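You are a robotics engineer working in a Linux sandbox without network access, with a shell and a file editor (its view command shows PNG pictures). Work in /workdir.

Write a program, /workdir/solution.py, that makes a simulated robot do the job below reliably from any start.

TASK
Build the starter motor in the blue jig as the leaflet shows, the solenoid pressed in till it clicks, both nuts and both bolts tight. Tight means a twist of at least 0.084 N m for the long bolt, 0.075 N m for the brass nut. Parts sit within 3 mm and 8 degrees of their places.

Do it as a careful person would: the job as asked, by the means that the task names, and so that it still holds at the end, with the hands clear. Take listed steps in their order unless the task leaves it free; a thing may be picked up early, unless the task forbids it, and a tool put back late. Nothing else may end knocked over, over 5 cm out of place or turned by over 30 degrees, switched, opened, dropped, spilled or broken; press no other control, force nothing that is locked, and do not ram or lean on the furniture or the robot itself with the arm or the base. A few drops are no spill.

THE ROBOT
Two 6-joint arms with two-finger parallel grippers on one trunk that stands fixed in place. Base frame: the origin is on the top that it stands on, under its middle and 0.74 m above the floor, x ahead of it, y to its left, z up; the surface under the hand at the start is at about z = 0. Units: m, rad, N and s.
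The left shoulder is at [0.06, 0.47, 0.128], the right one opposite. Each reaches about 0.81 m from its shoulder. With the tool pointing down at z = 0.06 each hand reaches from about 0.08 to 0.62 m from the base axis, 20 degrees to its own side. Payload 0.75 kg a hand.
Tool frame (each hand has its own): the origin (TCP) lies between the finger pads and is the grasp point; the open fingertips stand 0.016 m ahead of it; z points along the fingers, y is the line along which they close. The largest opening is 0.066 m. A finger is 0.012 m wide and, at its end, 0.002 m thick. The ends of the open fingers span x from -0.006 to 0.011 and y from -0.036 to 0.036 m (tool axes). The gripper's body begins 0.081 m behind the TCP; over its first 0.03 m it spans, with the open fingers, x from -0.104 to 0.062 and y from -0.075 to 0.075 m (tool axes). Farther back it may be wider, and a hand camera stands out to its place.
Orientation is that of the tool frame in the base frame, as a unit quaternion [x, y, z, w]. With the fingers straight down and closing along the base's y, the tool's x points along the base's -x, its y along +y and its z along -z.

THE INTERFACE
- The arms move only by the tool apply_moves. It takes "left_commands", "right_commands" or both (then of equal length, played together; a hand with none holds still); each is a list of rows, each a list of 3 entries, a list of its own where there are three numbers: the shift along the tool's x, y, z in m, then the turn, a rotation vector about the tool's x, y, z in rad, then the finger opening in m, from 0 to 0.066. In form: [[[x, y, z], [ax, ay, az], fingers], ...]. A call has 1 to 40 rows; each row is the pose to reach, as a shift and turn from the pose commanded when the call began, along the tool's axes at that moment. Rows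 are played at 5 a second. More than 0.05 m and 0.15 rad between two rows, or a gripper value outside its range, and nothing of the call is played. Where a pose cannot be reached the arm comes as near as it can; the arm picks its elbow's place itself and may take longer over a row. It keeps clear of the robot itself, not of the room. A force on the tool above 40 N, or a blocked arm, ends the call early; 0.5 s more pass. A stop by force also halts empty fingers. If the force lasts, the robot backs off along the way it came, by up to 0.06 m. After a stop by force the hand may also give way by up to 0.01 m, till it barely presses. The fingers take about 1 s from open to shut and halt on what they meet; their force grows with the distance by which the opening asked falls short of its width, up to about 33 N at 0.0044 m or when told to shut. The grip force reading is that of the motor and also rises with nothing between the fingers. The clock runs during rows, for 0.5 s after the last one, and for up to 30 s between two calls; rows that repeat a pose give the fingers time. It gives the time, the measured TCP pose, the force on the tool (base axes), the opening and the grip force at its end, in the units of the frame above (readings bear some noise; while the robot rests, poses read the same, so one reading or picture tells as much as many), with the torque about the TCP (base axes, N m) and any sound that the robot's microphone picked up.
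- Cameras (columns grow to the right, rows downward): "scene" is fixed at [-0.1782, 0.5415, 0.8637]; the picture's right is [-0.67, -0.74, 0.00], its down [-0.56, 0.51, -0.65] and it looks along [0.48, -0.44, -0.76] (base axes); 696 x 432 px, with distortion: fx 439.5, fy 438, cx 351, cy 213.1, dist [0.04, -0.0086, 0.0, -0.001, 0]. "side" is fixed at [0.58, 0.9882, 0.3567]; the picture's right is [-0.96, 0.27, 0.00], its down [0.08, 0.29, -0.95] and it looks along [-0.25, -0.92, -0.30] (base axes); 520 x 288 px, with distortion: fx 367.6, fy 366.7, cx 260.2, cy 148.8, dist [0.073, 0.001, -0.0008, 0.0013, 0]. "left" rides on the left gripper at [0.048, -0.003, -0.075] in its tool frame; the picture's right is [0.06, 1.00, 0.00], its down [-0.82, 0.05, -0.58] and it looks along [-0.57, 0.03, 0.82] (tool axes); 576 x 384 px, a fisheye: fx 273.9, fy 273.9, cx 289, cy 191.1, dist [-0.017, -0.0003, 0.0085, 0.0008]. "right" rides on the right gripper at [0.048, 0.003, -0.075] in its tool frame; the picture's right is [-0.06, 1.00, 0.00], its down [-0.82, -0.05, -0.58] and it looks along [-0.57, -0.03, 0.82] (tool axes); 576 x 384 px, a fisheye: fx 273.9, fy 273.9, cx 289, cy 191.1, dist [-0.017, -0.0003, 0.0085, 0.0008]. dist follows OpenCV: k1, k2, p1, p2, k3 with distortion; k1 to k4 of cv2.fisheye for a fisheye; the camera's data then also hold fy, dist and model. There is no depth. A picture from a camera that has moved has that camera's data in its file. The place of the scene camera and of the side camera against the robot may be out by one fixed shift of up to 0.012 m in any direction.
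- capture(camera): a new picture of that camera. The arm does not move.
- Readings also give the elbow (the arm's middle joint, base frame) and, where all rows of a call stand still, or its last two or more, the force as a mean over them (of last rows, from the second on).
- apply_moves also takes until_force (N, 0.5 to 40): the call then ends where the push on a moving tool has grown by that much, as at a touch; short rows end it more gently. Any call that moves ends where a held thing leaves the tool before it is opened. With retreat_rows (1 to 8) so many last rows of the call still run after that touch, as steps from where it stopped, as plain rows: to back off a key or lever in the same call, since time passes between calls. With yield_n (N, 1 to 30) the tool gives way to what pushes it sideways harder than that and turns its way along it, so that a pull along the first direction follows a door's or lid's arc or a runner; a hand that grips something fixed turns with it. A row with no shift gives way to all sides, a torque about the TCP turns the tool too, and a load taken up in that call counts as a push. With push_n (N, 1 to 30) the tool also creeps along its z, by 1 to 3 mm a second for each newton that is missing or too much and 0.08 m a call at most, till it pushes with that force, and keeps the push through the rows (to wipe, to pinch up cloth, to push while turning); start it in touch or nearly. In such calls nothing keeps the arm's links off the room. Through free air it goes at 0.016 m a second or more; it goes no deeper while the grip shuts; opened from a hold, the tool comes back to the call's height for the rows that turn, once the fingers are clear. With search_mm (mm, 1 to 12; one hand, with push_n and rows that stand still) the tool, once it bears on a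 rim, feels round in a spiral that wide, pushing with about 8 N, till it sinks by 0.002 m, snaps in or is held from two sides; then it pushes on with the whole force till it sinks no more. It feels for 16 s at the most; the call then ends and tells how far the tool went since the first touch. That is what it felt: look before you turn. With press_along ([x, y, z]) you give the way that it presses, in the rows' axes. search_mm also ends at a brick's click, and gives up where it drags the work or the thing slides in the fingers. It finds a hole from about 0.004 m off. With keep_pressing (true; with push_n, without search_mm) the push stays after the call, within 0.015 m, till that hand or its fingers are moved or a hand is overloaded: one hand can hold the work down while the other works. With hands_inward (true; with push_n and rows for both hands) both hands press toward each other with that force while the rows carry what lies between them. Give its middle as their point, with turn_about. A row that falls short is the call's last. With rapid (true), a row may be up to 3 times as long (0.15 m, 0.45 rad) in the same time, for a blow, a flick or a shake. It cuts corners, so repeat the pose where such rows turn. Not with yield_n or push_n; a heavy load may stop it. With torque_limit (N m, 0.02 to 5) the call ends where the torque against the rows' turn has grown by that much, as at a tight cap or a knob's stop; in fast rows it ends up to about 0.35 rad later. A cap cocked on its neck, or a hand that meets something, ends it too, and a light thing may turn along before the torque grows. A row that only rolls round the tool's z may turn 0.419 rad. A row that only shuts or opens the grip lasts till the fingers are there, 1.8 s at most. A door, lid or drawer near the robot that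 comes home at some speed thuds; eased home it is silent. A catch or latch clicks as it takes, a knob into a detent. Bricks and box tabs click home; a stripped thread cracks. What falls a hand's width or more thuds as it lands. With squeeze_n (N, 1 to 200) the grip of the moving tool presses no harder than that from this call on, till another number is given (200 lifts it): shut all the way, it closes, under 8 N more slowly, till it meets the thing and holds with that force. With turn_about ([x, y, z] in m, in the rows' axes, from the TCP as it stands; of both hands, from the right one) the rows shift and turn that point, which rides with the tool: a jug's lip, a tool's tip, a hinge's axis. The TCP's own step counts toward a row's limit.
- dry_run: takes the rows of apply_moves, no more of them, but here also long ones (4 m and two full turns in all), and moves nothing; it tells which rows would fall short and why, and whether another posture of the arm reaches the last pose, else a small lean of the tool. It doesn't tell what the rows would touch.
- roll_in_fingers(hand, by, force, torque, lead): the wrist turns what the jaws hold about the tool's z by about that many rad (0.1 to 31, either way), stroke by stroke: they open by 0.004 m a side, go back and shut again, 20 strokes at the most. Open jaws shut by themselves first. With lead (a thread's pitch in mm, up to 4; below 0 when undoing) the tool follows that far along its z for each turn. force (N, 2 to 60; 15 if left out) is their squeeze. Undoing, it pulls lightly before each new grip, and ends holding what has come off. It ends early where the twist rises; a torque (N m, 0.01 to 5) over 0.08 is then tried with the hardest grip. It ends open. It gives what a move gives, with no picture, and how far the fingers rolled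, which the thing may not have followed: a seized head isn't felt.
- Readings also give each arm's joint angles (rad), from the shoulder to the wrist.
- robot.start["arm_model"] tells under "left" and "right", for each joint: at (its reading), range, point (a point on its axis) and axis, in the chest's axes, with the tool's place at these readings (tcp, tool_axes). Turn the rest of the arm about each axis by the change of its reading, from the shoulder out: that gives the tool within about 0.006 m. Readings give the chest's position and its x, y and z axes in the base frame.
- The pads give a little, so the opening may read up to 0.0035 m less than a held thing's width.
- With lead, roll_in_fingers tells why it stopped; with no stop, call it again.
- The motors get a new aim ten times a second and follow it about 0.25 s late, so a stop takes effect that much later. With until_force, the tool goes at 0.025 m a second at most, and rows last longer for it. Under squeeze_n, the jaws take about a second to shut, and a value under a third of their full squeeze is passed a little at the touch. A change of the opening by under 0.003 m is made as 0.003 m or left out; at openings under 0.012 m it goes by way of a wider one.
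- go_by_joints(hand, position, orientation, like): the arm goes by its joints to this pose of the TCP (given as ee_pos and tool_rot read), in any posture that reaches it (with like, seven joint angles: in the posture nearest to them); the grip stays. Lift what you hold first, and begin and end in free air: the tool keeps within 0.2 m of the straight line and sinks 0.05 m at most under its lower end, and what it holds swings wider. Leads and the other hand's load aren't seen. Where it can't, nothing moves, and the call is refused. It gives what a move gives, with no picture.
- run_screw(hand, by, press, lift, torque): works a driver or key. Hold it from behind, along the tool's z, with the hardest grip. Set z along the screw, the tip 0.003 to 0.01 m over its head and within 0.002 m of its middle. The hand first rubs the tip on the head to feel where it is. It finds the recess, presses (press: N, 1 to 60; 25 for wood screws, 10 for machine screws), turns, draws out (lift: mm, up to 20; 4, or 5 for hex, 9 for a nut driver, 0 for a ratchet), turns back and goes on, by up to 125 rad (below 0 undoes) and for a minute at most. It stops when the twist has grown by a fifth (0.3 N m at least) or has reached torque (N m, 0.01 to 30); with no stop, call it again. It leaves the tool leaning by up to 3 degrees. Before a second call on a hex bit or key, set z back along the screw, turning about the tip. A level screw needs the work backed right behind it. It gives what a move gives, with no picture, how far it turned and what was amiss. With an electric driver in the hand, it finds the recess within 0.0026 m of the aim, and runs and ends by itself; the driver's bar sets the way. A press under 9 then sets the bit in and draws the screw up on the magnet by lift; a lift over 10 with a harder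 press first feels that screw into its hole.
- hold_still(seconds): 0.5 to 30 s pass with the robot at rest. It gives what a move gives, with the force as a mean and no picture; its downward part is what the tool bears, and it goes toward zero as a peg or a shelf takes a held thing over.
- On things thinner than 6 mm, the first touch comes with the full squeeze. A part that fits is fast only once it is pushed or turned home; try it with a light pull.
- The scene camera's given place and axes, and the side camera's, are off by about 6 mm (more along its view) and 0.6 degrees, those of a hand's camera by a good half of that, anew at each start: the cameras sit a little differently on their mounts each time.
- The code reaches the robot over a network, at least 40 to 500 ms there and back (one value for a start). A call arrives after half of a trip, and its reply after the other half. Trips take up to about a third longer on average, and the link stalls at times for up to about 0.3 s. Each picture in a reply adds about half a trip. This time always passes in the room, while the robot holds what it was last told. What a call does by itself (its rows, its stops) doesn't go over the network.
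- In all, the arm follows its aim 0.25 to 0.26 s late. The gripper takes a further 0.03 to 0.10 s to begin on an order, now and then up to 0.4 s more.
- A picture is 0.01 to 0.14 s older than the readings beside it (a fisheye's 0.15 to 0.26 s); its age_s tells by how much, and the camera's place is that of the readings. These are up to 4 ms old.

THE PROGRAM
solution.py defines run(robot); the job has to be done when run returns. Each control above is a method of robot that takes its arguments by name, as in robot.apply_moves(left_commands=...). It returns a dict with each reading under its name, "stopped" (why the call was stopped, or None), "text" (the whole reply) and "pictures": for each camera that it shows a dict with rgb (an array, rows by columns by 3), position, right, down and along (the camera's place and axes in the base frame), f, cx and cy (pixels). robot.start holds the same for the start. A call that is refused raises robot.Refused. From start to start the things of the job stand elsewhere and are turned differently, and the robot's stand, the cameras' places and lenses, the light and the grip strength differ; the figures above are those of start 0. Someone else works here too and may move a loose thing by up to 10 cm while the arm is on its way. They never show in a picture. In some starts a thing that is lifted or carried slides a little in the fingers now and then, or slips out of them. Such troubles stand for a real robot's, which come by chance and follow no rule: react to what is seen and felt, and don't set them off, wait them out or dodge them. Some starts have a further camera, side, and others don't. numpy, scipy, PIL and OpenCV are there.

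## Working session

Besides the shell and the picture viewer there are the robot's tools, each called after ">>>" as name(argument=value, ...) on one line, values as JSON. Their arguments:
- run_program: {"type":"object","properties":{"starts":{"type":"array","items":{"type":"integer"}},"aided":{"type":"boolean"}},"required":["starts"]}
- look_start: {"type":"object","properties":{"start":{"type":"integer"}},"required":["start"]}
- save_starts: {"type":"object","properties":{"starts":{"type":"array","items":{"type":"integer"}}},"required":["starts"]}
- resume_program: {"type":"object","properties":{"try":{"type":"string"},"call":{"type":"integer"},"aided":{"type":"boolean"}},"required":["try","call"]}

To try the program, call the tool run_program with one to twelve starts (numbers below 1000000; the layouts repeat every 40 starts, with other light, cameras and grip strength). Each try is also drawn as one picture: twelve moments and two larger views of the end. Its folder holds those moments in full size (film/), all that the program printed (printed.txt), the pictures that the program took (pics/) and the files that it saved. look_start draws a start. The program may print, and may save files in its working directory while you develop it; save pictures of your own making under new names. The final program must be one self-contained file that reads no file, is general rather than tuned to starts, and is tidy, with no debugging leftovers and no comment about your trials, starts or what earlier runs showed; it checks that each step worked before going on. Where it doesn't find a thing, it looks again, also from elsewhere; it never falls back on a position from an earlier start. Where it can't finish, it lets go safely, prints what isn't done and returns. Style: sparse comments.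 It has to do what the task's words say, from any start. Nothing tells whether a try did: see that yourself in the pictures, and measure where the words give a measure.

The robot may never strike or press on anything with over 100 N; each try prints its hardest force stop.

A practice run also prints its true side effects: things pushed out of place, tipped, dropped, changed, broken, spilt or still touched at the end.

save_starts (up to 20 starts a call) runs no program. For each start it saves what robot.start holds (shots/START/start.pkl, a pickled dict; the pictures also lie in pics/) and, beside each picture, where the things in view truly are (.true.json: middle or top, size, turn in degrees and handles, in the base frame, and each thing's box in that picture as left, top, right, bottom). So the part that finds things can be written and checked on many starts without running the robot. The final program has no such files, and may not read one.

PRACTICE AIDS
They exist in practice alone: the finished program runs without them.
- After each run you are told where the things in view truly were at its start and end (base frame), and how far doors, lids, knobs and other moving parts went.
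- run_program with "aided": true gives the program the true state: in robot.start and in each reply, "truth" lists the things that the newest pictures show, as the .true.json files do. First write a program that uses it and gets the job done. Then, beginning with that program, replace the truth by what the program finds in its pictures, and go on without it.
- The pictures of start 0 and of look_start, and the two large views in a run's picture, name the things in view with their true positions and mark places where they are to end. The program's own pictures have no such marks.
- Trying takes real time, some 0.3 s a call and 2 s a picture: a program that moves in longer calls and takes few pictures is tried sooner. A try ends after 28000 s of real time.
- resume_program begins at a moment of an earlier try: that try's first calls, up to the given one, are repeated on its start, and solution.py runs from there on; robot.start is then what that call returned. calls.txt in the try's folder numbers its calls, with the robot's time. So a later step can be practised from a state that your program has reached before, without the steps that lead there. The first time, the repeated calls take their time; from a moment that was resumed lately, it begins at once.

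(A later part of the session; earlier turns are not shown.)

```bash
cd /workdir; cat src/e_arm.py; cat src/f_room.py
```

```text
# ---------------------------------------------------------------- arms

ELBOW, FOREARM, HAND = np.array([0.0596, 0, 0.3]), 0.3, 0.1997
JOINT_AXES = (2, 1, 1, 2, 1, 2)
JOINT_LOW = np.array([-2.9, -1.5, 0.45, -2.3, 0.25, -2.98])
JOINT_HIGH = np.array([2.9, 1.18, 2.9, 2.3, 2.14, 2.98])
STIFFNESS = np.array([43, 200, 210, 10, 37, 10.0])
PLAY = np.array([1.8, 9, 5.8, 2, 3.6, 1.5]) * MM
DOWN = np.diag([-1.0, 1, -1, 1])
OPEN = 0.066


class Trouble(Exception):
    """A step didn't go as planned."""


def spin(axis, angles):
    T = np.tile(np.eye(4), np.shape(angles) + (1, 1))
    a, b = (axis + 1) % 3, (axis + 2) % 3
    T[..., a, a] = T[..., b, b] = np.cos(angles)
    T[..., b, a] = np.sin(angles)
    T[..., a, b] = -T[..., b, a]
    return T


def links(base, q):
    """The frame after each joint; the last is the tool's."""
    frames, T = [], base
    for j, axis in enumerate(JOINT_AXES):
        T = T @ pose({2: ELBOW, 3: FOREARM * EZ, 5: HAND * EZ}.get(j, 0)) @ spin(axis, q[..., j])
        frames.append(T)
    return frames


def joints_for(T):
    """Joint angles for tool poses in the shoulder's frame; a pose out of reach gives a straight elbow."""
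    x, y, z = np.moveaxis(T[..., :3, 3] - HAND * T[..., :3, 2], -1, 0)
    upper, bend, span = norm(ELBOW), np.arctan2(ELBOW[0], ELBOW[2]), np.sqrt(x * x + y * y + z * z)
    a = np.arccos(np.clip((upper ** 2 + span ** 2 - FOREARM ** 2) / (2 * upper * span), -1, 1))
    b = np.arccos(np.clip((span ** 2 - upper ** 2 - FOREARM ** 2) / (2 * upper * FOREARM), -1, 1))
    waist, shoulder, elbow = np.arctan2(y, x), np.arctan2(np.hypot(x, y), z) - a - bend, b + bend
    M = spin(1, -shoulder - elbow) @ spin(2, -waist) @ T
    return np.stack([waist, shoulder, elbow, np.arctan2(M[..., 1, 2], M[..., 0, 2]),
                     np.arccos(np.clip(M[..., 2, 2], -1, 1)), np.arctan2(M[..., 2, 1], -M[..., 2, 0])], -1)


def slack(q):
    """How far joint angles are from their nearest limit."""
    return np.minimum(q - JOINT_LOW, JOINT_HIGH - q).min(-1)


def jacobian(frames):
    """Twist of the tool, in its own frame, per turn of each joint."""
    back = inv(frames[-1])
    return np.array([adjoint(back @ T)[:, 3 + axis] for T, axis in zip(frames, JOINT_AXES)]).T


def steps_between(poses):
    moves = np.linalg.norm(np.diff(poses[:, :3, 3], axis=0), axis=1)
    cosines = (np.einsum('nij,nij->n', poses[1:, :3, :3], poses[:-1, :3, :3]) - 1) / 2
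    return moves, np.arccos(np.clip(cosines, -1, 1))


class Arm:
    """One arm. Poses are true ones: the readings, corrected by what the cameras have shown."""

    def __init__(self, robot, name, sounds):
        self.robot, self.name, self.side, self.sounds = robot, name, 1 if name == 'left' else -1, sounds
        self.shoulder = pose(np.add(robot.start['chest position'], (0.06, 0.47 * self.side, 0)))
        self.base = self.fitted = self.shoulder
        self.zero, self.tip = np.zeros(6), np.eye(4)
        self.read(robot.start)
        self.aim, self.aimed, self.opening = self.reading, self.q, OPEN
        self.mount = inv(self.reading) @ Picture(robot.start['pictures'][name]).given
        self.sag, self.play, self.doubt = np.array([0, -9, -7, 0, -3, 0]) * MM, PLAY.copy(), 3.0
        self.adrift, self.sighted, self.pressing = True, None, False
        self.held, self.grip, self.width, self.held_gap, self.load = None, None, 0.0, 0.0, 0.0

    def read(self, reply):
        def get(key):
            return np.array(reply[f'{self.name}_{key}'], float)

        self.reading = pose(get('ee_pos'), Rotation.from_quat(get('tool_rot')).as_matrix())
        q = get('joint angles')[[0, 1, 3, 4, 5, 6]] * np.where(np.array(JOINT_AXES) == 2, -self.side, 1)
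        frames = links(self.shoulder, q)
        self.q = q + np.linalg.pinv(jacobian(frames)[:3], 0.05) @ (inv(frames[-1]) @ self.reading)[:3, 3]
        self.gap, self.force, self.torque = float(get('finger_gap')), get('wrist_force'), get('torque')
        self.squeeze = float(get('grip_force'))

    def frames(self, q):
        frames = links(self.base, q + self.zero)
        return frames[:-1] + [frames[-1] @ self.tip]

    @property
    def tool(self):
        return self.frames(self.q)[-1]

    def solve(self, T):
        return joints_for(inv(self.base) @ T @ inv(self.tip)) - self.zero

    def correct(self, tool):
        """Takes this as the tool's true pose, for moves nearby."""
        self.base, self.sighted = twist(untwist(tool @ inv(self.tool) @ self.base)), self.q

    def forget(self):
        self.base, self.sighted = self.fitted, None

    def hold(self, thing, grip, width, weight):
        self.held, self.grip, self.width, self.held_gap = thing, grip, width, self.gap
        self.load, self.doubt, thing.tries = weight, self.doubt + 1, 0

    def release(self):
        thing = self.held
        thing.T = self.part
        self.held, self.load = None, 0.0
        return thing

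    @property
    def part(self):
        """The pose of the held part."""
        return self.tool @ self.grip

    @property
    def foot(self):
        return self.part[:3, 3]

    def line(self, T, step=0.012):
        """Joint angles along the straight line from the tool to T."""
        start = self.tool
        move = untwist(inv(start) @ T)
        n = int(max(norm(move[:3]) / step, norm(move[3:]) / (step * 8))) + 1
        path = self.solve(np.array([start @ twist(move * (i + 1) / n) for i in range(n)]))
        if slack(path).min() < -0.06 or np.abs(np.diff(np.r_[[self.q], path], axis=0)).max() > 0.6:
            raise Trouble(f"the {self.name} arm can't reach along that line")
        return path

    def give(self, q, force, ahead=0.0):
        """How far the joints' aims must lead for the tool to exert this force, so far ahead of its origin."""
        frames = self.frames(q)
        frames[-1] = frames[-1] @ shift(z=ahead)
        return jacobian(frames)[:3].T @ (force @ frames[-1][:3, :3]) / STIFFNESS

    def _paced(self, path, speed):
        """One set of joint angles per row, at this speed, slowing toward the end."""
        path = np.r_[[self.q], path]
        fine = np.concatenate([np.linspace(a, b, int(np.abs(b - a).max() / 0.02) + 1, endpoint=False)
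                               for a, b in zip(path, path[1:])] + [path[-1:]])
        moves, turns = steps_between(links(self.shoulder, fine)[-1])
        rows = np.r_[0, np.cumsum(np.max([moves / (0.2 * speed), turns / min(0.135, 3 * speed),
                                          np.abs(np.diff(fine, axis=0)).max(1) / min(0.2, 0.04 + 0.75 * speed)], 0) + 1e-9)]
        marks = np.linspace(0, rows[-1], int(rows[-1]) + 2)
        if rows[-1] > 0.5:
            marks = np.r_[marks[:-1], marks[-1] - marks[1] * np.array([0.45, 0.12, 0])]
        return np.array([np.interp(marks, rows, column) for column in fine.T]).T

    def follow(self, path, speed=0.2, free=True):
        """Plays a joint path, leading each joint by its friction; in free air, learns from how it ends."""
        points = self._paced(np.array(path), speed)
        ways, way = [], np.zeros(6)
        for i, step in enumerate(np.diff(points, axis=0)):
            ahead = points[min(i + 6, len(points) - 1)] - points[i]
            way = np.where((np.abs(ahead) > 0.0004) & (ahead * step > 0), np.sign(step), way)
            ways.append(way)
        borne = np.linspace(self.give(points[0], self.load * EZ), self.give(points[-1], self.load * EZ), len(ways))
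        idle = np.clip((self.aimed - self.q - self.sag - borne[0]) / self.play, -0.6, 0.6)
        ways = np.array(ways)
        aims = points[1:] + self.sag + borne + self.play * np.where(ways == 0, idle, ways)
        whole = self._send(aims)
        self.doubt += 0.03 + min(1.0, 2 * np.abs(points[-1] - points[0]).max() ** 2)
        if whole and free:
            way = way * (np.abs(points[-1] - points[max(0, len(points) - 7)]) > 0.0004)
            surprise = np.clip(self.aimed - self.q - self.sag - borne[-1] - self.play * way, -0.03, 0.03) * (way != 0)
            gain = self.doubt / (self.doubt + 1)
            self.sag, self.doubt = self.sag + gain * surprise, gain
            far = np.abs(points[-1] - points[0]) > 0.008
            self.play = np.clip(self.play + 0.06 * (1 - gain) * surprise * way * far, 0.6 * PLAY, 1.5 * PLAY)
        return whole

    def _send(self, aims, **limits):
        aims = np.r_[[self.aimed], aims]
        moves, turns = steps_between(links(self.shoulder, aims)[-1])
        parts = np.maximum(moves / 0.046, turns / 0.14).astype(int) + 1
        aims = np.concatenate([np.linspace(a, b, n + 1)[1:] for a, b, n in zip(aims, aims[1:], parts)])
        for batch in np.array_split(aims, -(-len(aims) // 40)):
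            poses = links(self.shoulder, batch)[-1]
            rows = [[xi[:3].tolist(), xi[3:].tolist(), self.opening] for xi in map(untwist, inv(self.aim) @ poses)]
            reply = self.call('apply_moves', **{f'{self.name}_commands': rows}, **limits)
            self.aim, self.aimed = poses[-1], batch[-1]
            if reply['stopped'] or 'short' in reply['text']:
                self.lose_aim()
                return False
        return True

    def call(self, control, **arguments):
        try:
            reply = getattr(self.robot, control)(**arguments)
        except self.robot.Refused as refusal:
            raise Trouble(f'a move was refused: {refusal}') from None
        self.read(reply)
        self.sounds += re.findall(r'\b(snap|click|pop)\b', reply['text'])
        if self.held and (self.gap < max(self.held_gap - 0.004, 0.0008) or 'left the tool' in reply['text']):
            thing = self.release()
            thing.lost = True
            self.lose_aim()
            raise Trouble(f'the {thing.name} slipped out of the fingers')
        return reply

    def lose_aim(self, aimed=None):
        """After a stop the motors keep their lead, but their aims are known only roughly."""
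        self.aimed = self.q + self.sag + self.give(self.q, self.load * EZ) if aimed is None else aimed
        self.aim, self.adrift, self.doubt = links(self.shoulder, self.aimed)[-1], True, self.doubt + 1

    def find_aim(self):
        """In free air, makes the robot's commanded pose a known one again."""
        if self.adrift:
            self.aimed = np.clip(self.aimed, JOINT_LOW, JOINT_HIGH)
            aim = links(self.shoulder, self.aimed)[-1]
            self.call('go_by_joints', hand=self.name, position=aim[:3, 3].tolist(),
                      orientation=Rotation.from_matrix(aim[:3, :3]).as_quat().tolist(),
                      like=np.insert(self.aimed * np.where(np.array(JOINT_AXES) == 2, -self.side, 1), 2, 0).tolist())
            self.aim, self.adrift = aim, False

    def go(self, T, speed=0.1, within=None, free=True):
        """Moves the tool straight to T and corrects it to come within that distance, unless something is in its way."""
        sag, whole, last = self.sag, self.follow(self.line(T), speed, free), np.inf
        for _ in range(5 if within else 0):
            miss = norm(untwist(inv(self.tool) @ T) * [1, 1, 1, 0.04, 0.04, 0.04])
            if miss < within or not whole:
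                break
            if miss > max(0.005, 0.85 * last):
                self.sag = sag
                return False
            whole, last = self.follow(self.line(T), 0.03), miss
        return whole

    def hover(self, T, within=0.0007):
        """Brings the held part to a pose nearby."""
        lever = 0.09 if self.held.name == 'bolt' else 0.04
        for _ in range(4):
            if norm(untwist(inv(T) @ self.part) * [1, 1, 0.5, lever, lever, 0.02]) > within:
                self.go(T @ inv(self.grip), 0.03)

    def press(self, q, force):
        """Makes the fingertips, which rest on something in this posture, bear straight down with this force."""
        aim = np.clip(q + self.sag - self.give(q, force * EZ, 0.016), JOINT_LOW, JOINT_HIGH)
        self._send(np.linspace(self.aimed, aim, 7)[[1, 2, 3, 4, 5, 6, 6, 6]])
        self.pressing = force > 0

    def roll(self, to, step, limit):
        """Turns the last joint alone to this angle, or till the torque has grown by the limit; tells why it stopped early."""
        angles = np.linspace(0, to - self.aimed[5], int(abs(to - self.aimed[5]) / step) + 2)[1:41].tolist()
        rows = [[[0, 0, 0], [0, 0, angle], self.opening] for angle in angles]
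        stopped = self.call('apply_moves', **{f'{self.name}_commands': rows}, torque_limit=limit)['stopped'] or ''
        self.aim, self.aimed = self.aim @ rz(angles[-1]), self.aimed + angles[-1] * np.eye(6)[5]
        if stopped:
            self.lose_aim(np.r_[self.aimed[:5], self.q[5]])
            if 'torque' not in stopped and 'left the tool' not in stopped:
                raise Trouble(f'the {self.name} wrist was stopped')
        return stopped

    def relax(self, opening, **limits):
        """Moves the fingers while the joints' aims go to where friction holds the arm best."""
        self.opening = min(opening, OPEN)
        self._send((self.q + self.sag)[None], **limits)

    def set_fingers(self, opening, **limits):
        self.opening = min(opening, OPEN)
        self._send(self.aimed[None], **limits)

    def picture(self):
        return Picture(self.robot.capture(camera=self.name)['pictures'][self.name])


# ---------------------------------------------------------------- the room and routes through it

POSTS = np.array([(0, 0, 0.03, 0.065), *[(-0.17 * z, 0, z, 0.045) for z in np.arange(0.09, 0.7, 0.05)],
                  *[(0.06, y, z, r) for y in (-0.47, 0.47) for z, r in ((-0.13, 0.175), (0.05, 0.085), (0.11, 0.08))]])
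HAND_BALLS = np.array([(0, 0, -0.01, 0.04), (0, 0.03, -0.05, 0.04), (0, -0.03, -0.05, 0.04), (0, 0.05, -0.095, 0.04),
                       (0, -0.05, -0.095, 0.04), (0.04, 0, -0.085, 0.035), (-0.065, 0, -0.125, 0.06),
                       (0, 0, -0.14, 0.05), (0, 0, -0.2, 0.055)])
UPPER_ARM = np.array([(0, 0, 0.19), (0, 0, 0.25), (0, 0, 0.3)])
LOWER_ARM = np.array([(0, 0, z) for z in np.linspace(0, 0.3, 7)])
LINK_RADIUS = 0.06
PAD, PAD_HALF, TIP = 0.0014, 0.007, 0.0178


class Thing:
    def __init__(self, name, T, lost=False):
        self.name, self.shape, self.T, self.lost = name, shape_of(name), T, lost
        self.seated = self.covered = self.examined = False
        self.tries = 0

    @property
    def middle(self):
        return apply(self.T, self.shape.middle)


def thinned(points, size):
    return points[np.unique(np.floor(points / size), axis=0, return_index=True)[1]]


@functools.cache
def finger_points():
    shape = shape_of('fingerp')
    points = np.r_[shape.points, shape.skin]
    tip = points[:, 2] > -0.008
    pad = [(x, y, z) for x in np.linspace(PAD - PAD_HALF, PAD + PAD_HALF, 5) for y in (0, 0.003) for z in TIP - np.arange(3) * 0.0035]
    return np.r_[pad, thinned(points[tip], 0.0035), thinned(points[~tip], 0.009)]


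def hand_points(gap):
    """Points on the hand in the tool's axes, each with the room that it needs."""
    finger, palm = finger_points() + gap / 2 * EY, shape_of('palm').skin
    return np.r_[finger, finger * [1, -1, 1], palm], np.r_[np.zeros(2 * len(finger)), np.full(len(palm), 0.006)]


def link_points(frames):
    return np.concatenate([apply(frames[1], UPPER_ARM), apply(frames[2], LOWER_ARM)], -2)


class Room:
    """Both arms and all that is known to stand around them."""

    def __init__(self, robot):
        self.robot, self.things, self.sounds = robot, [], []
        self.arms = [Arm(robot, name, self.sounds) for name in ('left', 'right')]
        self.floor, self.wall = 0.155, np.array([1, 0, 0, 0.68])
        self.posts, self.errors, self.rng = POSTS, np.zeros(42), np.random.default_rng(0)

    @property
    def latched(self):
        """Whether a catch was heard to take, and not to pop out since."""
        return bool(self.sounds) and self.sounds[-1] != 'pop'

    def other(self, arm):
        return self.arms[arm is self.arms[0]]

    def named(self, name):
        return [t for t in self.things if t.name == name]

    def learn(self, views):
        """Fits the joints' zeros, both ends of each arm and the trunk's place to the true tool poses of these views."""
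        prior = np.repeat([0.012, 0.035, 0.003, 0.003, 0.003, 0.004] * 2, 3)
        prior = np.r_[prior, 0.02, 0.02, 0.001, 0.001, 0.001, 0.05] ** -2
        for arm in self.arms:
            arm.forget()
        for _ in range(3):
            H, b = np.diag(prior), -prior * self.errors
            for view in views:
                arm, A = view.arm, np.zeros((6, 42))
                frames, first = arm.frames(view.q), 18 * self.arms.index(arm)
                back = inv(frames[-1])
                A[:, first:first + 18] = np.c_[jacobian(frames), adjoint(back @ arm.base), np.eye(6)]
                A[:, 36:], miss = adjoint(back), untwist(back @ view.tool.T)
                weight = np.linalg.inv(view.tool.spread + np.diag([0.0007] * 3 + [0.003] * 3) ** 2)
                weight /= max(1, miss @ weight @ miss / 30) ** 0.5
                H, b = H + A.T @ weight @ A, b + A.T @ weight @ miss
            self.errors += np.linalg.solve(H, b)
            trunk = twist(self.errors[36:])
            for arm, x in zip(self.arms, self.errors[:36].reshape(2, 18)):
                arm.base = arm.fitted = trunk @ arm.shoulder @ twist(x[6:12])
                arm.zero, arm.tip = x[:6].copy(), twist(x[12:])
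        self.posts = np.c_[apply(trunk, POSTS[:, :3]), POSTS[:, 3]]

    def balls(self, arm, q):
        """The arm at q, with what it holds, as rows of x, y, z and radius."""
        frames = arm.frames(q)
        joints = link_points(frames)
        balls = [np.c_[joints, np.full(len(joints), LINK_RADIUS)],
                 np.c_[apply(frames[-1], HAND_BALLS[:, :3]), HAND_BALLS[:, 3]]]
        if arm.held:
            balls.append([[*apply(frames[-1] @ arm.grip, arm.held.shape.middle), arm.held.shape.radius]])
        return np.concatenate(balls)

    def clearance(self, arm, q, gap, most=0.02, skip=(), balls=None, load=True):
        """The free room around the arm in each of the postures q, up to most."""
        frames = arm.frames(np.atleast_2d(q))
        points, radii = hand_points(gap)
        if arm.held and load:
            skin = apply(arm.grip, thinned(arm.held.shape.skin, 0.008))
            points, radii = np.r_[points, skin], np.r_[radii, np.zeros(len(skin))]
        points = np.concatenate([apply(frames[-1], points), link_points(frames)], 1).astype('f4')
        radii = np.r_[radii, np.full(points.shape[1] - len(radii), LINK_RADIUS)].astype('f4')
        free = np.minimum(np.minimum(points[..., 2] - self.floor, self.wall[3] - points @ self.wall[:3]) - radii, most).min(1)
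        other = self.other(arm)
        balls = np.r_[self.posts, self.balls(other, other.q) if balls is None else balls]
        coarse = np.concatenate([apply(frames[-1], HAND_BALLS[:, :3]), link_points(frames)], 1)
        sizes = np.r_[HAND_BALLS[:, 3], np.full(coarse.shape[1] - len(HAND_BALLS), LINK_RADIUS)]
        near = np.linalg.norm(coarse[:, :, None] - balls[:, :3], axis=-1) - sizes[:, None] - balls[:, 3]
        for ball in np.flatnonzero(near.min((0, 1)) < most + 0.1):
            k = np.flatnonzero(near[..., ball].min(1) < most + 0.1)
            away = np.linalg.norm(points[k] - balls[ball, :3].astype('f4'), axis=-1) - radii - balls[ball, 3]
            free[k] = np.minimum(free[k], away.min(1))
        low, high = points.min(1) - LINK_RADIUS - most, points.max(1) + LINK_RADIUS + most
        for thing in self.things:
            shape, middle = thing.shape, thing.middle
            k = np.flatnonzero(((middle + shape.radius > low) & (middle - shape.radius < high)).all(1) & (free > -0.004))
            if thing is arm.held or thing in skip or thing.covered or thing.lost or not len(k):
                continue
            local = apply(inv(thing.T).astype('f4'), points[k])
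            rough = np.maximum(shape.low.astype('f4') - local, local - shape.high.astype('f4')).max(-1) - radii
            i, j = np.nonzero(rough < free[k, None])
            if len(i):
                np.minimum.at(free, k[i], shape.distance(local[i, j], most + radii[j].max()) - radii[j])
        return free

    def lift(self, thing):
        """How far a thing has to rise to come out of whatever it stands in."""
        near = [t for t in self.things if t is not thing and not t.lost and norm(t.middle - thing.middle) < 0.2]
        skin = apply(thing.T, thinned(thing.shape.skin, 0.004))
        for rise in np.arange(0.02, 0.14, 0.005):
            if all(t.shape.distance(apply(inv(t.T), skin + rise * EZ), 0.005).min() > 0.004 for t in near):
                break
        return rise + 0.01

    def route(self, arm, goal, level, margin=0.02):
        """A joint path to the goal that keeps clear of everything; if level, the tool keeps its slant."""
        gap, ends = max(arm.gap, arm.opening) if not arm.held else arm.gap, np.array([arm.q, goal])
        tight = self.clearance(arm, ends, gap, margin)
        tools = arm.frames(ends)[-1]

        def levelled(q):
            if not level:
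                return q
            T = arm.frames(q)[-1]
            up = T[:, :3, :3] @ tools[1, 2, :3]
            T[:, :3, :3] = Rotation.from_rotvec(unit(np.cross(up, EZ)) * np.arccos(np.clip(up[:, 2:], -1, 1))).as_matrix() @ T[:, :3, :3]
            return np.clip(arm.solve(T), JOINT_LOW + 0.02, JOINT_HIGH - 0.02)

        def passes(q):
            T = arm.frames(q)[-1]
            away = np.linalg.norm(T[:, None, :3, 3] - tools[:, :3, 3], axis=-1)
            need = np.minimum((np.minimum(0.7 * tight, tight - 0.002) + 0.2 * away).min(1), margin - 1e-4)
            return (self.clearance(arm, q, gap, margin) >= need) & ((T[:, 2, :3] @ tools[1, 2, :3] > 0.99) | (not level))

        def leg(a, b):
            """The postures from a to b, or None if that way isn't free."""
            q = levelled(np.linspace(a, b, int(np.abs((b - a) * [1, 1, 1, 0.5, 0.5, 0.3]).max() / 0.03) + 2))
            smooth = np.abs(np.diff(np.r_[[a], q, [b]], axis=0)).max() < 0.4
            return q if smooth and (len(q) < 8 or passes(q[2::4]).all()) and passes(q).all() else None

        nodes, known = ends, {(0, 1): leg(*ends)}
        if known[0, 1] is not None:
            return np.r_[known[0, 1], [goal]]
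        for spread in (0.3, 0.6, 1.0, 1.0):
            share = np.clip(self.rng.uniform(-0.3, 1.3, (60, 1)), 0, 1)
            fresh = ends[0] + share * (ends[1] - ends[0]) + self.rng.normal(0, spread, (60, 6)) * [0.3, 0.3, 0.4, 0.3, 0.4, 0.3]
            fresh[:, 1] -= spread * self.rng.uniform(0, 0.7, 60)
            exits = [arm.solve(shift(z=up) @ T @ shift(z=-back)) for T in tools
                     for up, back in ((0, 0.06 * spread), (0.1 * spread, 0.1 * spread), (0.15 * spread, 0))]
            fresh = levelled(np.clip(np.r_[fresh, exits], JOINT_LOW + 0.05, JOINT_HIGH - 0.05))
            nodes = np.r_[nodes, fresh[passes(fresh)]]
            cost = np.linalg.norm((nodes[:, None] - nodes) * [1, 1, 1, 0.5, 0.5, 0.3], axis=-1) ** 1.1 + 0.05
            for _ in range(60):
                for (i, j), way in known.items():
                    cost[i, j] = cost[j, i] = 0 if way is None else cost[i, j]
                before = dijkstra(cost, indices=0, return_predecessors=True)[1]
                if before[1] < 0:
                    break
                path = [1]
                while path[0]:
                    path.insert(0, before[path[0]])
                for pair in zip(path, path[1:]):
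                    if pair not in known:
                        known[pair] = leg(*nodes[list(pair)])
                    if known[pair] is None:
                        break
                else:
                    return np.concatenate([known[pair] for pair in zip(path, path[1:])] + [[goal]])
        if level:
            return self.route(arm, goal, False, margin)
        raise Trouble(f'no free way for the {arm.name} arm')

    def travel(self, arm, goal, first=True):
        """Takes the arm to a posture, once more and slowly if it is stopped; if it comes first, the other one makes way."""
        other, speed = self.other(arm), 0.22 / (1 + arm.load / 8)
        for near, pace in ((0.01, speed), (0.08, speed / 3), (0.08, None)):
            if np.abs(goal - arm.q).max() < near:
                return
            if not pace:
                raise Trouble(f'the {arm.name} arm was stopped on its way')
            if arm.adrift and self.clearance(arm, arm.q, arm.gap, 0.01)[0] > 0.008:
                with contextlib.suppress(Trouble):
                    arm.find_aim()
            level = bool(arm.held) and arm.tool[2, :3] @ arm.frames(goal)[-1][2, :3] > 0.985
            try:
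                path = self.route(arm, goal, level)
            except Trouble:
                if not first or other.pressing:
                    raise
                self.park(other, False)
                path = self.route(arm, goal, level)
            if all(arm.follow(piece, pace) for piece in np.array_split(path, 2 if arm.held and len(path) > 12 else 1)):
                return

    def visit(self, arm, postures, balls=None):
        """Brings the open hand to the first of these postures that has room; tells whether it could."""
        batches = np.array_split(postures, len(postures) // 25 + 1)
        free = (q[self.clearance(arm, q, OPEN, 0.03, balls=balls) > 0.025] for q in batches if len(q))
        for q in itertools.islice((q[0] for q in free if len(q)), 4):
            with contextlib.suppress(Trouble):
                self.travel(arm, q, balls is None)
                return True
        return False

    def rise(self, arm):
        """Lifts a low hand straight up or back, where it has room for that."""
        for T in (shift(z=0.1) @ arm.tool, shift(z=0.05) @ arm.tool @ shift(z=-0.05), arm.tool @ shift(z=-0.06)):
            with contextlib.suppress(Trouble):
                if arm.tool[2, 3] > 0.18 or self.clearance(arm, arm.line(T)[1:], arm.gap, 0.005).min() > 0.002 and arm.go(T):
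                    return

    def park(self, arm, first=True):
        self.travel(arm, np.array([-0.2 * arm.side, -0.45, 1.9, 0, 1.3, 0]), first)

    def make_way(self, arm, postures):
        """Parks the other arm if it stands near any of these postures."""
        other = self.other(arm)
        theirs, mine = self.balls(other, other.q), np.concatenate([self.balls(arm, q) for q in postures])
        apart = np.linalg.norm(mine[:, None, :3] - theirs[:, :3], axis=-1) - mine[:, 3:] - theirs[:, 3]
        if apart.min() < 0.03 and not other.pressing:
            self.park(other, False)
```

```bash
cd /workdir; cat src/k_survey.py src/j_screws.py; cat dev/f5.py dev/cv1.py dev/cw2.py
```

```text
# ---------------------------------------------------------------- finding the parts

WAYS_OF_LOOKING = (-EZ, unit((-0.3, 0.6, -1)))


def view_of(room, arm, target, distances=(0.3, 0.34), rises=(55, 65, 77, 89), way=-EZ):
    """Brings the hand's camera to the target, looking along this way if it can; gives a list of one view or none."""
    q, frames = viewpoints(arm, target, distances, rises, 0.15)
    cost = 0.5 * np.abs((q - arm.q) * [1, 1, 1, 1, 1, 0.5]).max(1) - np.minimum(slack(q) / 0.2, 1)
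    q = q[np.argsort(cost + 8 * np.linalg.norm(frames[:, :3, 3] - target, axis=1) - 3 * frames[:, :3, 2] @ way)]
    if len(q):
        room.make_way(arm, q[:1])
    if arm.opening < OPEN:
        room.rise(arm)
        arm.set_fingers(OPEN)
    if not room.visit(arm, q):
        return []
    arm.forget()
    return [View(arm)]


def look_round(room, arm, way=-EZ):
    """Views of the arm's half of the bench."""
    targets = [(0.1, 0.2), (0.18, 0.08), (0.3, 0.12), (0.43, 0.07), (0.46, 0.2), (0.58, 0.27), (0.58, 0.44), (0.45, 0.54),
               (0.42, 0.37), (0.3, 0.54), (0.28, 0.4), (0.27, 0.26), (0.14, 0.31)]
    views = [view for x, y in targets for view in view_of(room, arm, np.array([x, y * arm.side, 0]), way=way)]
    room.park(arm)
    return views


def nearest_view(room, target, **wishes):
    """A view from the hand on the target's side or, failing that, from the other one."""
    for arm in sorted(room.arms, key=lambda arm: -arm.side * target[1]):
        if not arm.held and (views := view_of(room, arm, target, **wishes)):
            return views
    return []


def find_leaflet(room, jig):
    """Fits the leaflet, which stands behind the jig and before the wall."""
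    behind = jig.T @ rz(np.pi / 2)
    room.wall = np.r_[behind[:3, 0], behind[:3, 0] @ behind[:3, 3] + 0.405]
    picture = Picture(room.robot.capture(camera='scene')['pictures']['scene'])
    leaflet = Guess(behind @ shift(0.22, -0.02), (0.012, 0.04, 0.002), (0.003, 0.003, 0.03))
    sights = [Sight(picture, [picture.given], shape_of('leaflet'), [leaflet])]
    hunt(sights, leaflet, 10000)
    fit(sights, [leaflet])
    log('leaflet', tw(inv(behind) @ leaflet.T), sights[0].match())
    return Thing('leaflet', leaflet.T)


def wake(room):
    """Calibrates both arms at the jig; gives the views taken for that."""
    views = []
    for arm in room.arms:
        arm.find_aim()
        calibrate_mount(arm, room)
    for arm in room.arms:
        room.park(arm)
    jig = find_jig(room)
    room.things += [jig, find_leaflet(room, jig)]
    for arm in room.arms:
        calibrate_arm(room, arm, jig, views)
        room.park(arm)
    return views


def survey(room, names):
    """Finds these things, looking over the bench again from another side while any is missing."""
    views = wake(room)
    room.things += [Thing(name, shift(0.5), lost=True) for name in names]
    for way in WAYS_OF_LOOKING:
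        for arm in room.arms:
            views += look_round(room, arm, way * (1, arm.side, 1))
        recognise(room, views)
        room.learn(views)
        if not any(t.lost for t in room.things):
            break
    for thing in room.things:
        if thing.name in TURNED and not thing.lost:
            find_turn(room, views, thing)
    room.floor = 0.0


def search(room, thing, way, shunned):
    """Looks for a lost thing round its last place, then farther off, then all over the bench, but not at shunned spots."""
    views, last = [], np.clip(thing.middle, (0.12, -0.55, 0), (0.6, 0.55, 0))
    for arm in room.arms:
        room.rise(arm)
    for radius, count in ((0.07, 3), (0.16, 6), (None, 0)):
        for angle in range(count):
            views += nearest_view(room, last + (*polar(radius, 360 * angle / count), 0), way=way)
        for arm in room.arms * (not count):
            views += look_round(room, arm, way * (1, arm.side, 1))
        with contextlib.suppress(Trouble):
            recognise(room, views, shunned)
        if not thing.lost:
            return


def examine(room, thing):
    """Looks at a part from close by, from two sides, unless it plainly stands as it was found."""
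    plain = lean_of(thing.T) < 0.1 and not PARTS[thing.name].keyed and thing.name not in TURNED
    if thing.examined or plain:
        return
    views, axis = [], heading(thing.T[:3, 2] if lean_of(thing.T) > 0.5 else -thing.middle)
    for angle in (-50, 50):
        way = -unit((*polar(1, axis / DEG + angle), 1.3))
        views += nearest_view(room, thing.middle, distances=(0.19, 0.23), rises=(45, 55, 70), way=way)
    if views:
        before = thing.T
        adjust(room, views)
        if thing.name in TURNED:
            find_turn(room, views, thing)
        seen = agreement(settle(room, views, thing, 0.001, 0.03))
        log('examine', thing.name, len(views), tw(inv(before) @ thing.T), seen, lean_of(thing.T) / DEG)
        if seen < 0.3:
            thing.T, thing.lost = before, True
            raise Trouble(f"the {thing.name} isn't where it was")
    thing.examined = True


# ---------------------------------------------------------------- nuts and bolts

class Thread:
    """A screw's pitch, the fingers' gap on its flats and on its flange, and the height for the fingertips, in mm."""

    def __init__(self, *sizes):
        self.pitch, self.flats, self.flange, self.hold = np.array(sizes) * MM


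THREADS = {'nut': Thread(1.25, 12.3, 16.4, 4), 'bolt': Thread(0.8, 9.5, 12.9, 128.4)}
ENGAGED, LOOSE = 0.007, 0.0195
TWIST = 0.12


class Screwing:
    """Runs a screw down and tightens it with strokes of the wrist, telling its height by counting the turns."""

    def __init__(self, fitter, seat):
        self.fitter, self.room, self.screw, self.seat = fitter, fitter.room, seat.thing, seat
        self.thread, self.arm, self.slant = THREADS[seat.name], None, None
        self.left, self.higher, self.stalls, self.misses = ENGAGED, 0.0, 0, 0

    @property
    def height(self):
        return max(self.left, 0) + self.higher

    @property
    def place(self):
        return shift(*self.seat.at(-ENGAGED)[:3, 3]) @ shift(z=self.height)

    def posture(self, arm, slant, back=0.0):
        """Joint angles that put the wrist's axis through the screw's flats."""
        flats = self.place @ shift(z=self.thread.hold + 0.002)
        return arm.solve(flats @ slant @ shift(z=0.002 - TIP - back - arm.tip[2, 3]) @ arm.tip)

    def window(self, arm, slant):
        """The best span for the wrist, one that keeps the fingers free and near level: its merit and both ends."""
        angles = np.linspace(-2.9, 2.9, 59)
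        q = np.c_[np.tile(self.posture(arm, slant, 0.003)[:5], (len(angles), 1)), angles]
        free = np.min([self.room.clearance(arm, q, gap, 0.003, [self.screw], np.zeros((0, 4)))
                       for gap in (self.thread.flange, LOOSE)], 0)
        rocking = np.abs(arm.frames(q)[-1][:, 2, 1])
        merit = np.minimum(np.minimum(free / 0.003, (0.33 - rocking) / 0.12), 1)
        return max((merit[i:j + 1].min() + 0.25 * np.log(j - i) - 0.003 * abs(angles[i] - arm.q[5]), angles[i], angles[j])
                   for i in range(len(angles)) for j in range(i + 6, min(i + 47, len(angles))))

    def choose_hand(self):
        """Takes the hand and the slant that have the best window with the least lean and a bent elbow."""
        tilts, ways = (a.ravel() for a in np.meshgrid(np.arange(0, 33, 2) * DEG, AZIMUTHS * DEG, indexing='ij'))
        slants, options = spin(2, ways) @ spin(1, tilts) @ spin(2, -ways) @ DOWN, []
        for arm in self.room.arms:
            arm.forget()
            q = np.array([self.posture(arm, slants, back) for back in (0, 0.015)]) * [1, 1, 1, 1, 1, 0]
            score = np.where(slack(q).min(0) > 0.02, -tilts - 2 * np.maximum(0.9 - q[0, :, 2], 0) ** 2, -np.inf)
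            for _ in range(5):
                k = score.argmax()
                if np.isfinite(score[k]):
                    options.append((score[k] + 0.3 * self.window(arm, shift(z=-self.height) @ slants[k])[0], arm, slants[k]))
                score[slants[:, :3, 2] @ slants[k, :3, 2] > np.cos(4.5 * DEG)] = -np.inf
        if not options:
            raise Trouble(f'neither hand can turn the {self.screw.name}')
        _, self.arm, self.slant = max(options, key=lambda option: option[0])
        log('driver', self.arm.name, lean_of(self.slant @ DOWN) / DEG, self.posture(self.arm, self.slant)[2], np.array(self.window(self.arm, self.slant)) * [10, 57, 57])

    def look(self):
        """Finds where the hand stands to the motor."""
        guess = Guess(self.place @ rz(heading(self.screw.T[:3, 0])), (0.0003, 0.0003, 0.002), (0.003, 0.003, 0.3))
        sights = self.fitter.study([View(self.arm)], {self.screw: [guess]}, self.seat.socket)
        log('  look', self.left / MM, self.higher / MM, tw(inv(self.place) @ guess.T)[:3], agreement(sights, self.screw), dev_screw(self.screw))
        self.screw.T = self.place @ rz(heading(guess.T[:3, 0]))
        if agreement(sights) < 0.25:
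            self.arm.forget()
            raise Trouble("the motor isn't where it was")

    def centre(self):
        arm = self.arm
        for _ in range(6):
            q = np.r_[self.posture(arm, self.slant)[:5], arm.q[5]]
            miss = (arm.frames(q)[-1] - arm.tool)[:3, 3]
            log('  centre', miss / MM)
            if norm(miss * [1, 1, 0.7]) < 0.001:
                break
            arm.follow([q], 0.03)

    def feel(self):
        """The fingers' gap tells whether they hold the flats, or are too low or too high for that."""
        gap, thread = self.arm.gap, self.thread
        if gap < thread.flats - 0.0012:
            self.higher, self.misses = max(self.higher - 0.0012, -0.0015 - max(self.left, 0)), self.misses + 1
            raise Trouble(f'the fingers came off the {self.screw.name}')
        if gap > thread.flange + 0.002:
            raise Trouble(f'the fingers met something beside the {self.screw.name}')
        self.misses, self.higher = 0, self.higher + 0.0004 if gap > thread.flange - 0.0009 else 0.96 * self.higher

    def open_fingers(self):
        for _ in range(2):
            if self.arm.gap < LOOSE - 0.0015 or self.arm.opening < LOOSE:
                self.arm.relax(LOOSE, squeeze_n=200)

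    def twist_home(self, last):
        """Turns on slowly with the hardest grip; tells whether the twist stopped that twice running."""
        arm, stops = self.arm, 0
        arm.set_fingers(0, squeeze_n=200)
        while stops == 1 or not stops and arm.aimed[5] < last - 0.05:
            stopped = arm.roll(min(max(last, arm.q[5] + 0.3), JOINT_HIGH[5] + 0.1), 0.04, TWIST)
            log('  tighten', bool(stopped), arm.q[5] / DEG, arm.gap / MM, arm.torque[2])
            self.feel()
            stops = stops + 1 if 'torque' in stopped else 0
        return stops == 2

    def stroke(self, short):
        """Takes the screw anew and turns it; tells whether it came tight."""
        arm, per_radian = self.arm, self.thread.pitch / (2 * np.pi)
        _, first, last = self.window(arm, self.slant)
        if arm.roll(first, 0.4, 0.12):
            raise Trouble('the open fingers caught on something')
        self.centre()
        last = min(last, first + (self.left - short) / per_radian + 0.1) if short else last
        near = self.left - (last - first) * per_radian < 0.0008
        arm.relax(0, squeeze_n=18 if near else 10)
        log('  grip', arm.gap / MM, arm.force)
        self.feel()
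        start, stopped = arm.q[5], ''
        try:
            stopped = arm.roll(last, 0.12 if near else 0.4, 0.06)
            tight = 'torque' in stopped and self.twist_home(last)
        finally:
            share = 1 if arm.gap > self.thread.flats - 0.0012 else 0.7 if stopped else 0
            self.left -= (arm.q[5] - start) * per_radian * share
        log('stroke', first / DEG, last / DEG, (arm.q[5] - start) / DEG, tight, arm.gap / MM, arm.force, self.left / MM, (arm.tool[2, 3] - TIP - self.place[2, 3] - self.thread.hold) / MM)
        self.feel()
        self.open_fingers()
        self.stalls = self.stalls + 1 if tight else 0
        return tight

    def run(self, short=0.0):
        """Tells whether the screw is home and tight, or as far short of that as asked."""
        self.choose_hand()
        arm, room = self.arm, self.room
        over = np.r_[self.posture(arm, self.slant, 0.015)[:5], self.window(arm, self.slant)[1]]
        room.make_way(arm, [over, np.r_[over[:5], over[5] + 2], np.r_[over[:5], over[5] + 4]])
        arm.set_fingers(LOOSE + 0.004)
        room.travel(arm, over)
        self.look()
        try:
            self.centre()
            arm.set_fingers(LOOSE)
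            looked = np.inf
            while self.left > (short or -ENGAGED):
                if self.left < looked - 0.002:
                    self.look()
                    looked = self.left
                if self.stroke(short):
                    if self.left > 0.002 and self.stalls < 3:
                        raise Trouble(f'the {self.screw.name} stalled early')
                    return True
            return bool(short)
        finally:
            self.open_fingers()
            arm.go(arm.tool @ shift(z=-0.025), 0.06)
            self.screw.T = self.place @ rz(heading(self.screw.T[:3, 0]))
__name__='x'
exec(open('/workdir/dev/f1.py').read())
def moment(q,load):
    fr=links(np.eye(4),q); out=np.array([np.cos(q[0]),np.sin(q[0]),0])
    r=lambda T,z,x=0: apply(T,(x,0,z))@out
    return 9.81*(0.79*r(fr[1],0.2065,0.02)+0.322*r(fr[2],0.105)+0.415*r(fr[2],0.25)+0.115*r(fr[4],0.047)+0.65*r(fr[4],0.11))+load*r(fr[5],0.02)
for d in sorted(glob.glob('/workdir/runs/05[3-9]*')):
    if not os.path.exists(d+'/follow.pkl'): continue
    F=follows(os.path.basename(d))
    for n in ('left','right'):
        up=[r for r in F if r['name']==n and r['tail'][-1][1]-r['q0'][1]<-0.025 and r['free']]
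        up=sorted(up,key=lambda r:-moment(r['q0'],r['load']))[:4]
        print(os.path.basename(d)[4:],n[0],' | '.join(f"{r['call']} {(r['held'] or '')[:4]} M{moment(r['q0'],r['load']):.1f} d{r['tail'][-1][1]-r['q0'][1]:.2f} lag{r['q1'][1]-r['tail'][-1][1]:.3f} ld{r['q1'][1]-r['a1'][1]:.3f}{'' if r['whole'] else ' STOP'}" for r in up))
# replays the examination of the cover
exec(open('/workdir/dev/br.py').read())
def cover_cases():
    for d in sorted(glob.glob('/workdir/runs/05[3-9]*')+glob.glob('/workdir/runs/06*')):
        if not os.path.exists(d+'/follow.pkl'): continue
        L=open(d+'/log.txt',errors='ignore').read().split('\n')
        cp=[int(l[1:].split()[0]) for l in L if 'CHECKPOINT place cover' in l]; ex=[int(l[1:].split()[0]) for l in L if '] examine cover 2' in l]
        if not cp or not ex: continue
        caps=[int(l.split()[0]) for l in open(d+'/calls.txt') if 'capture' in l]
        pics=sorted([f for f in glob.glob(d+'/pics/*.png') if not os.path.basename(f).startswith('000')],key=lambda f:int(os.path.basename(f).split('_')[0]))
        if len(pics)!=len(caps): continue
        pic=dict(zip(caps,pics)); F=[]
        with open(d+'/follow.pkl','rb') as f:
            try:
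                while 1: F.append(pickle.load(f))
            except EOFError: pass
        job=load(os.path.basename(d),cp[0]); room=job.room; views=[]
        for c in [x for x in caps if x<=ex[0]][-2:]:
            for a in room.arms:
                r=[r for r in F if r['name']==a.name and r['call']<c]
                if r: a.q=r[-1]['q1']
                a.forget(); a.gap=OPEN
            p=pic[c]; data=json.load(open(p[:-3]+'json')); data['rgb']=np.array(Image.open(p).convert('RGB'))
            Arm.picture=lambda a: Picture(data)
            views.append(View(next(a for a in room.arms if a.name in os.path.basename(p))))
        yield os.path.basename(d),room,views,room.named('cover')[0]
if __name__=='__main__':
    Dev.pics=False; ims=[]; keep=[]
    for name,room,views,cover in cover_cases():
        adjust(room,views); find_turn(room,views,cover); keep.append((name,[(v.picture,Sight.product(v.camera)) for v in views],cover.T))
        for v in views:
            M=inv(Sight.product(v.camera))@cover.T; c=v.picture.pixels(apply(M,(0,0,0.015)))
            im=cv2.getRectSubPix(v.picture.rgb,(130,130),tuple(map(float,c))); im=cv2.resize((255*(im/255.)**0.6).astype(np.uint8),None,fx=2,fy=2,interpolation=cv2.INTER_CUBIC)
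            u=((v.picture.pixels(apply(M,np.r_[polar(0.045,13),0]))-c+65)*2).astype(int); cv2.circle(im,tuple(map(int,u)),4,(255,0,0),-1)
            cv2.putText(im,name,(3,14),0,0.45,(0,0,255),1); ims.append(im)
    sheet(ims,8)
__name__='x'
exec(open('/workdir/dev/cv1.py').read())
Dev.pics=False; log=lambda *a:0
def wall(view,T):
    out=np.array([np.r_[polar(1,a),0] for a in range(-20,50,5)])
    eye=apply(inv(T),Sight.product(view.camera)[:3,3])
    pts=np.array([out*r+z*EZ for r,z in ((0.0354,0.005),(0.0354,0.01),(0.0354,0.015),(0.042,0),(0.046,0))])
    pix=view.picture.pixels(apply(inv(Sight.product(view.camera))@T,pts))
    tone=np.log(cv2.remap(cv2.GaussianBlur(view.picture.rgb,(0,0),0.7),pix.astype('f4'),None,cv2.INTER_LINEAR).mean(-1)+6)
    facing=(unit(eye-pts[0])*out).sum(-1)
    k=facing>0.2
    return k.sum(), facing[k].sum().round(1), (np.round(np.percentile(tone[:3,k].mean(0)-tone[3:,k].mean(0),[10,50,90]),2).tolist() if k.any() else '')
for name,room,views,cover in cover_cases():
    adjust(room,views); find_turn(room,views,cover)
    print(name,'chosen',[wall(v,cover.T) for v in views],'| other',[wall(v,cover.T@rz(np.pi)) for v in views])
```

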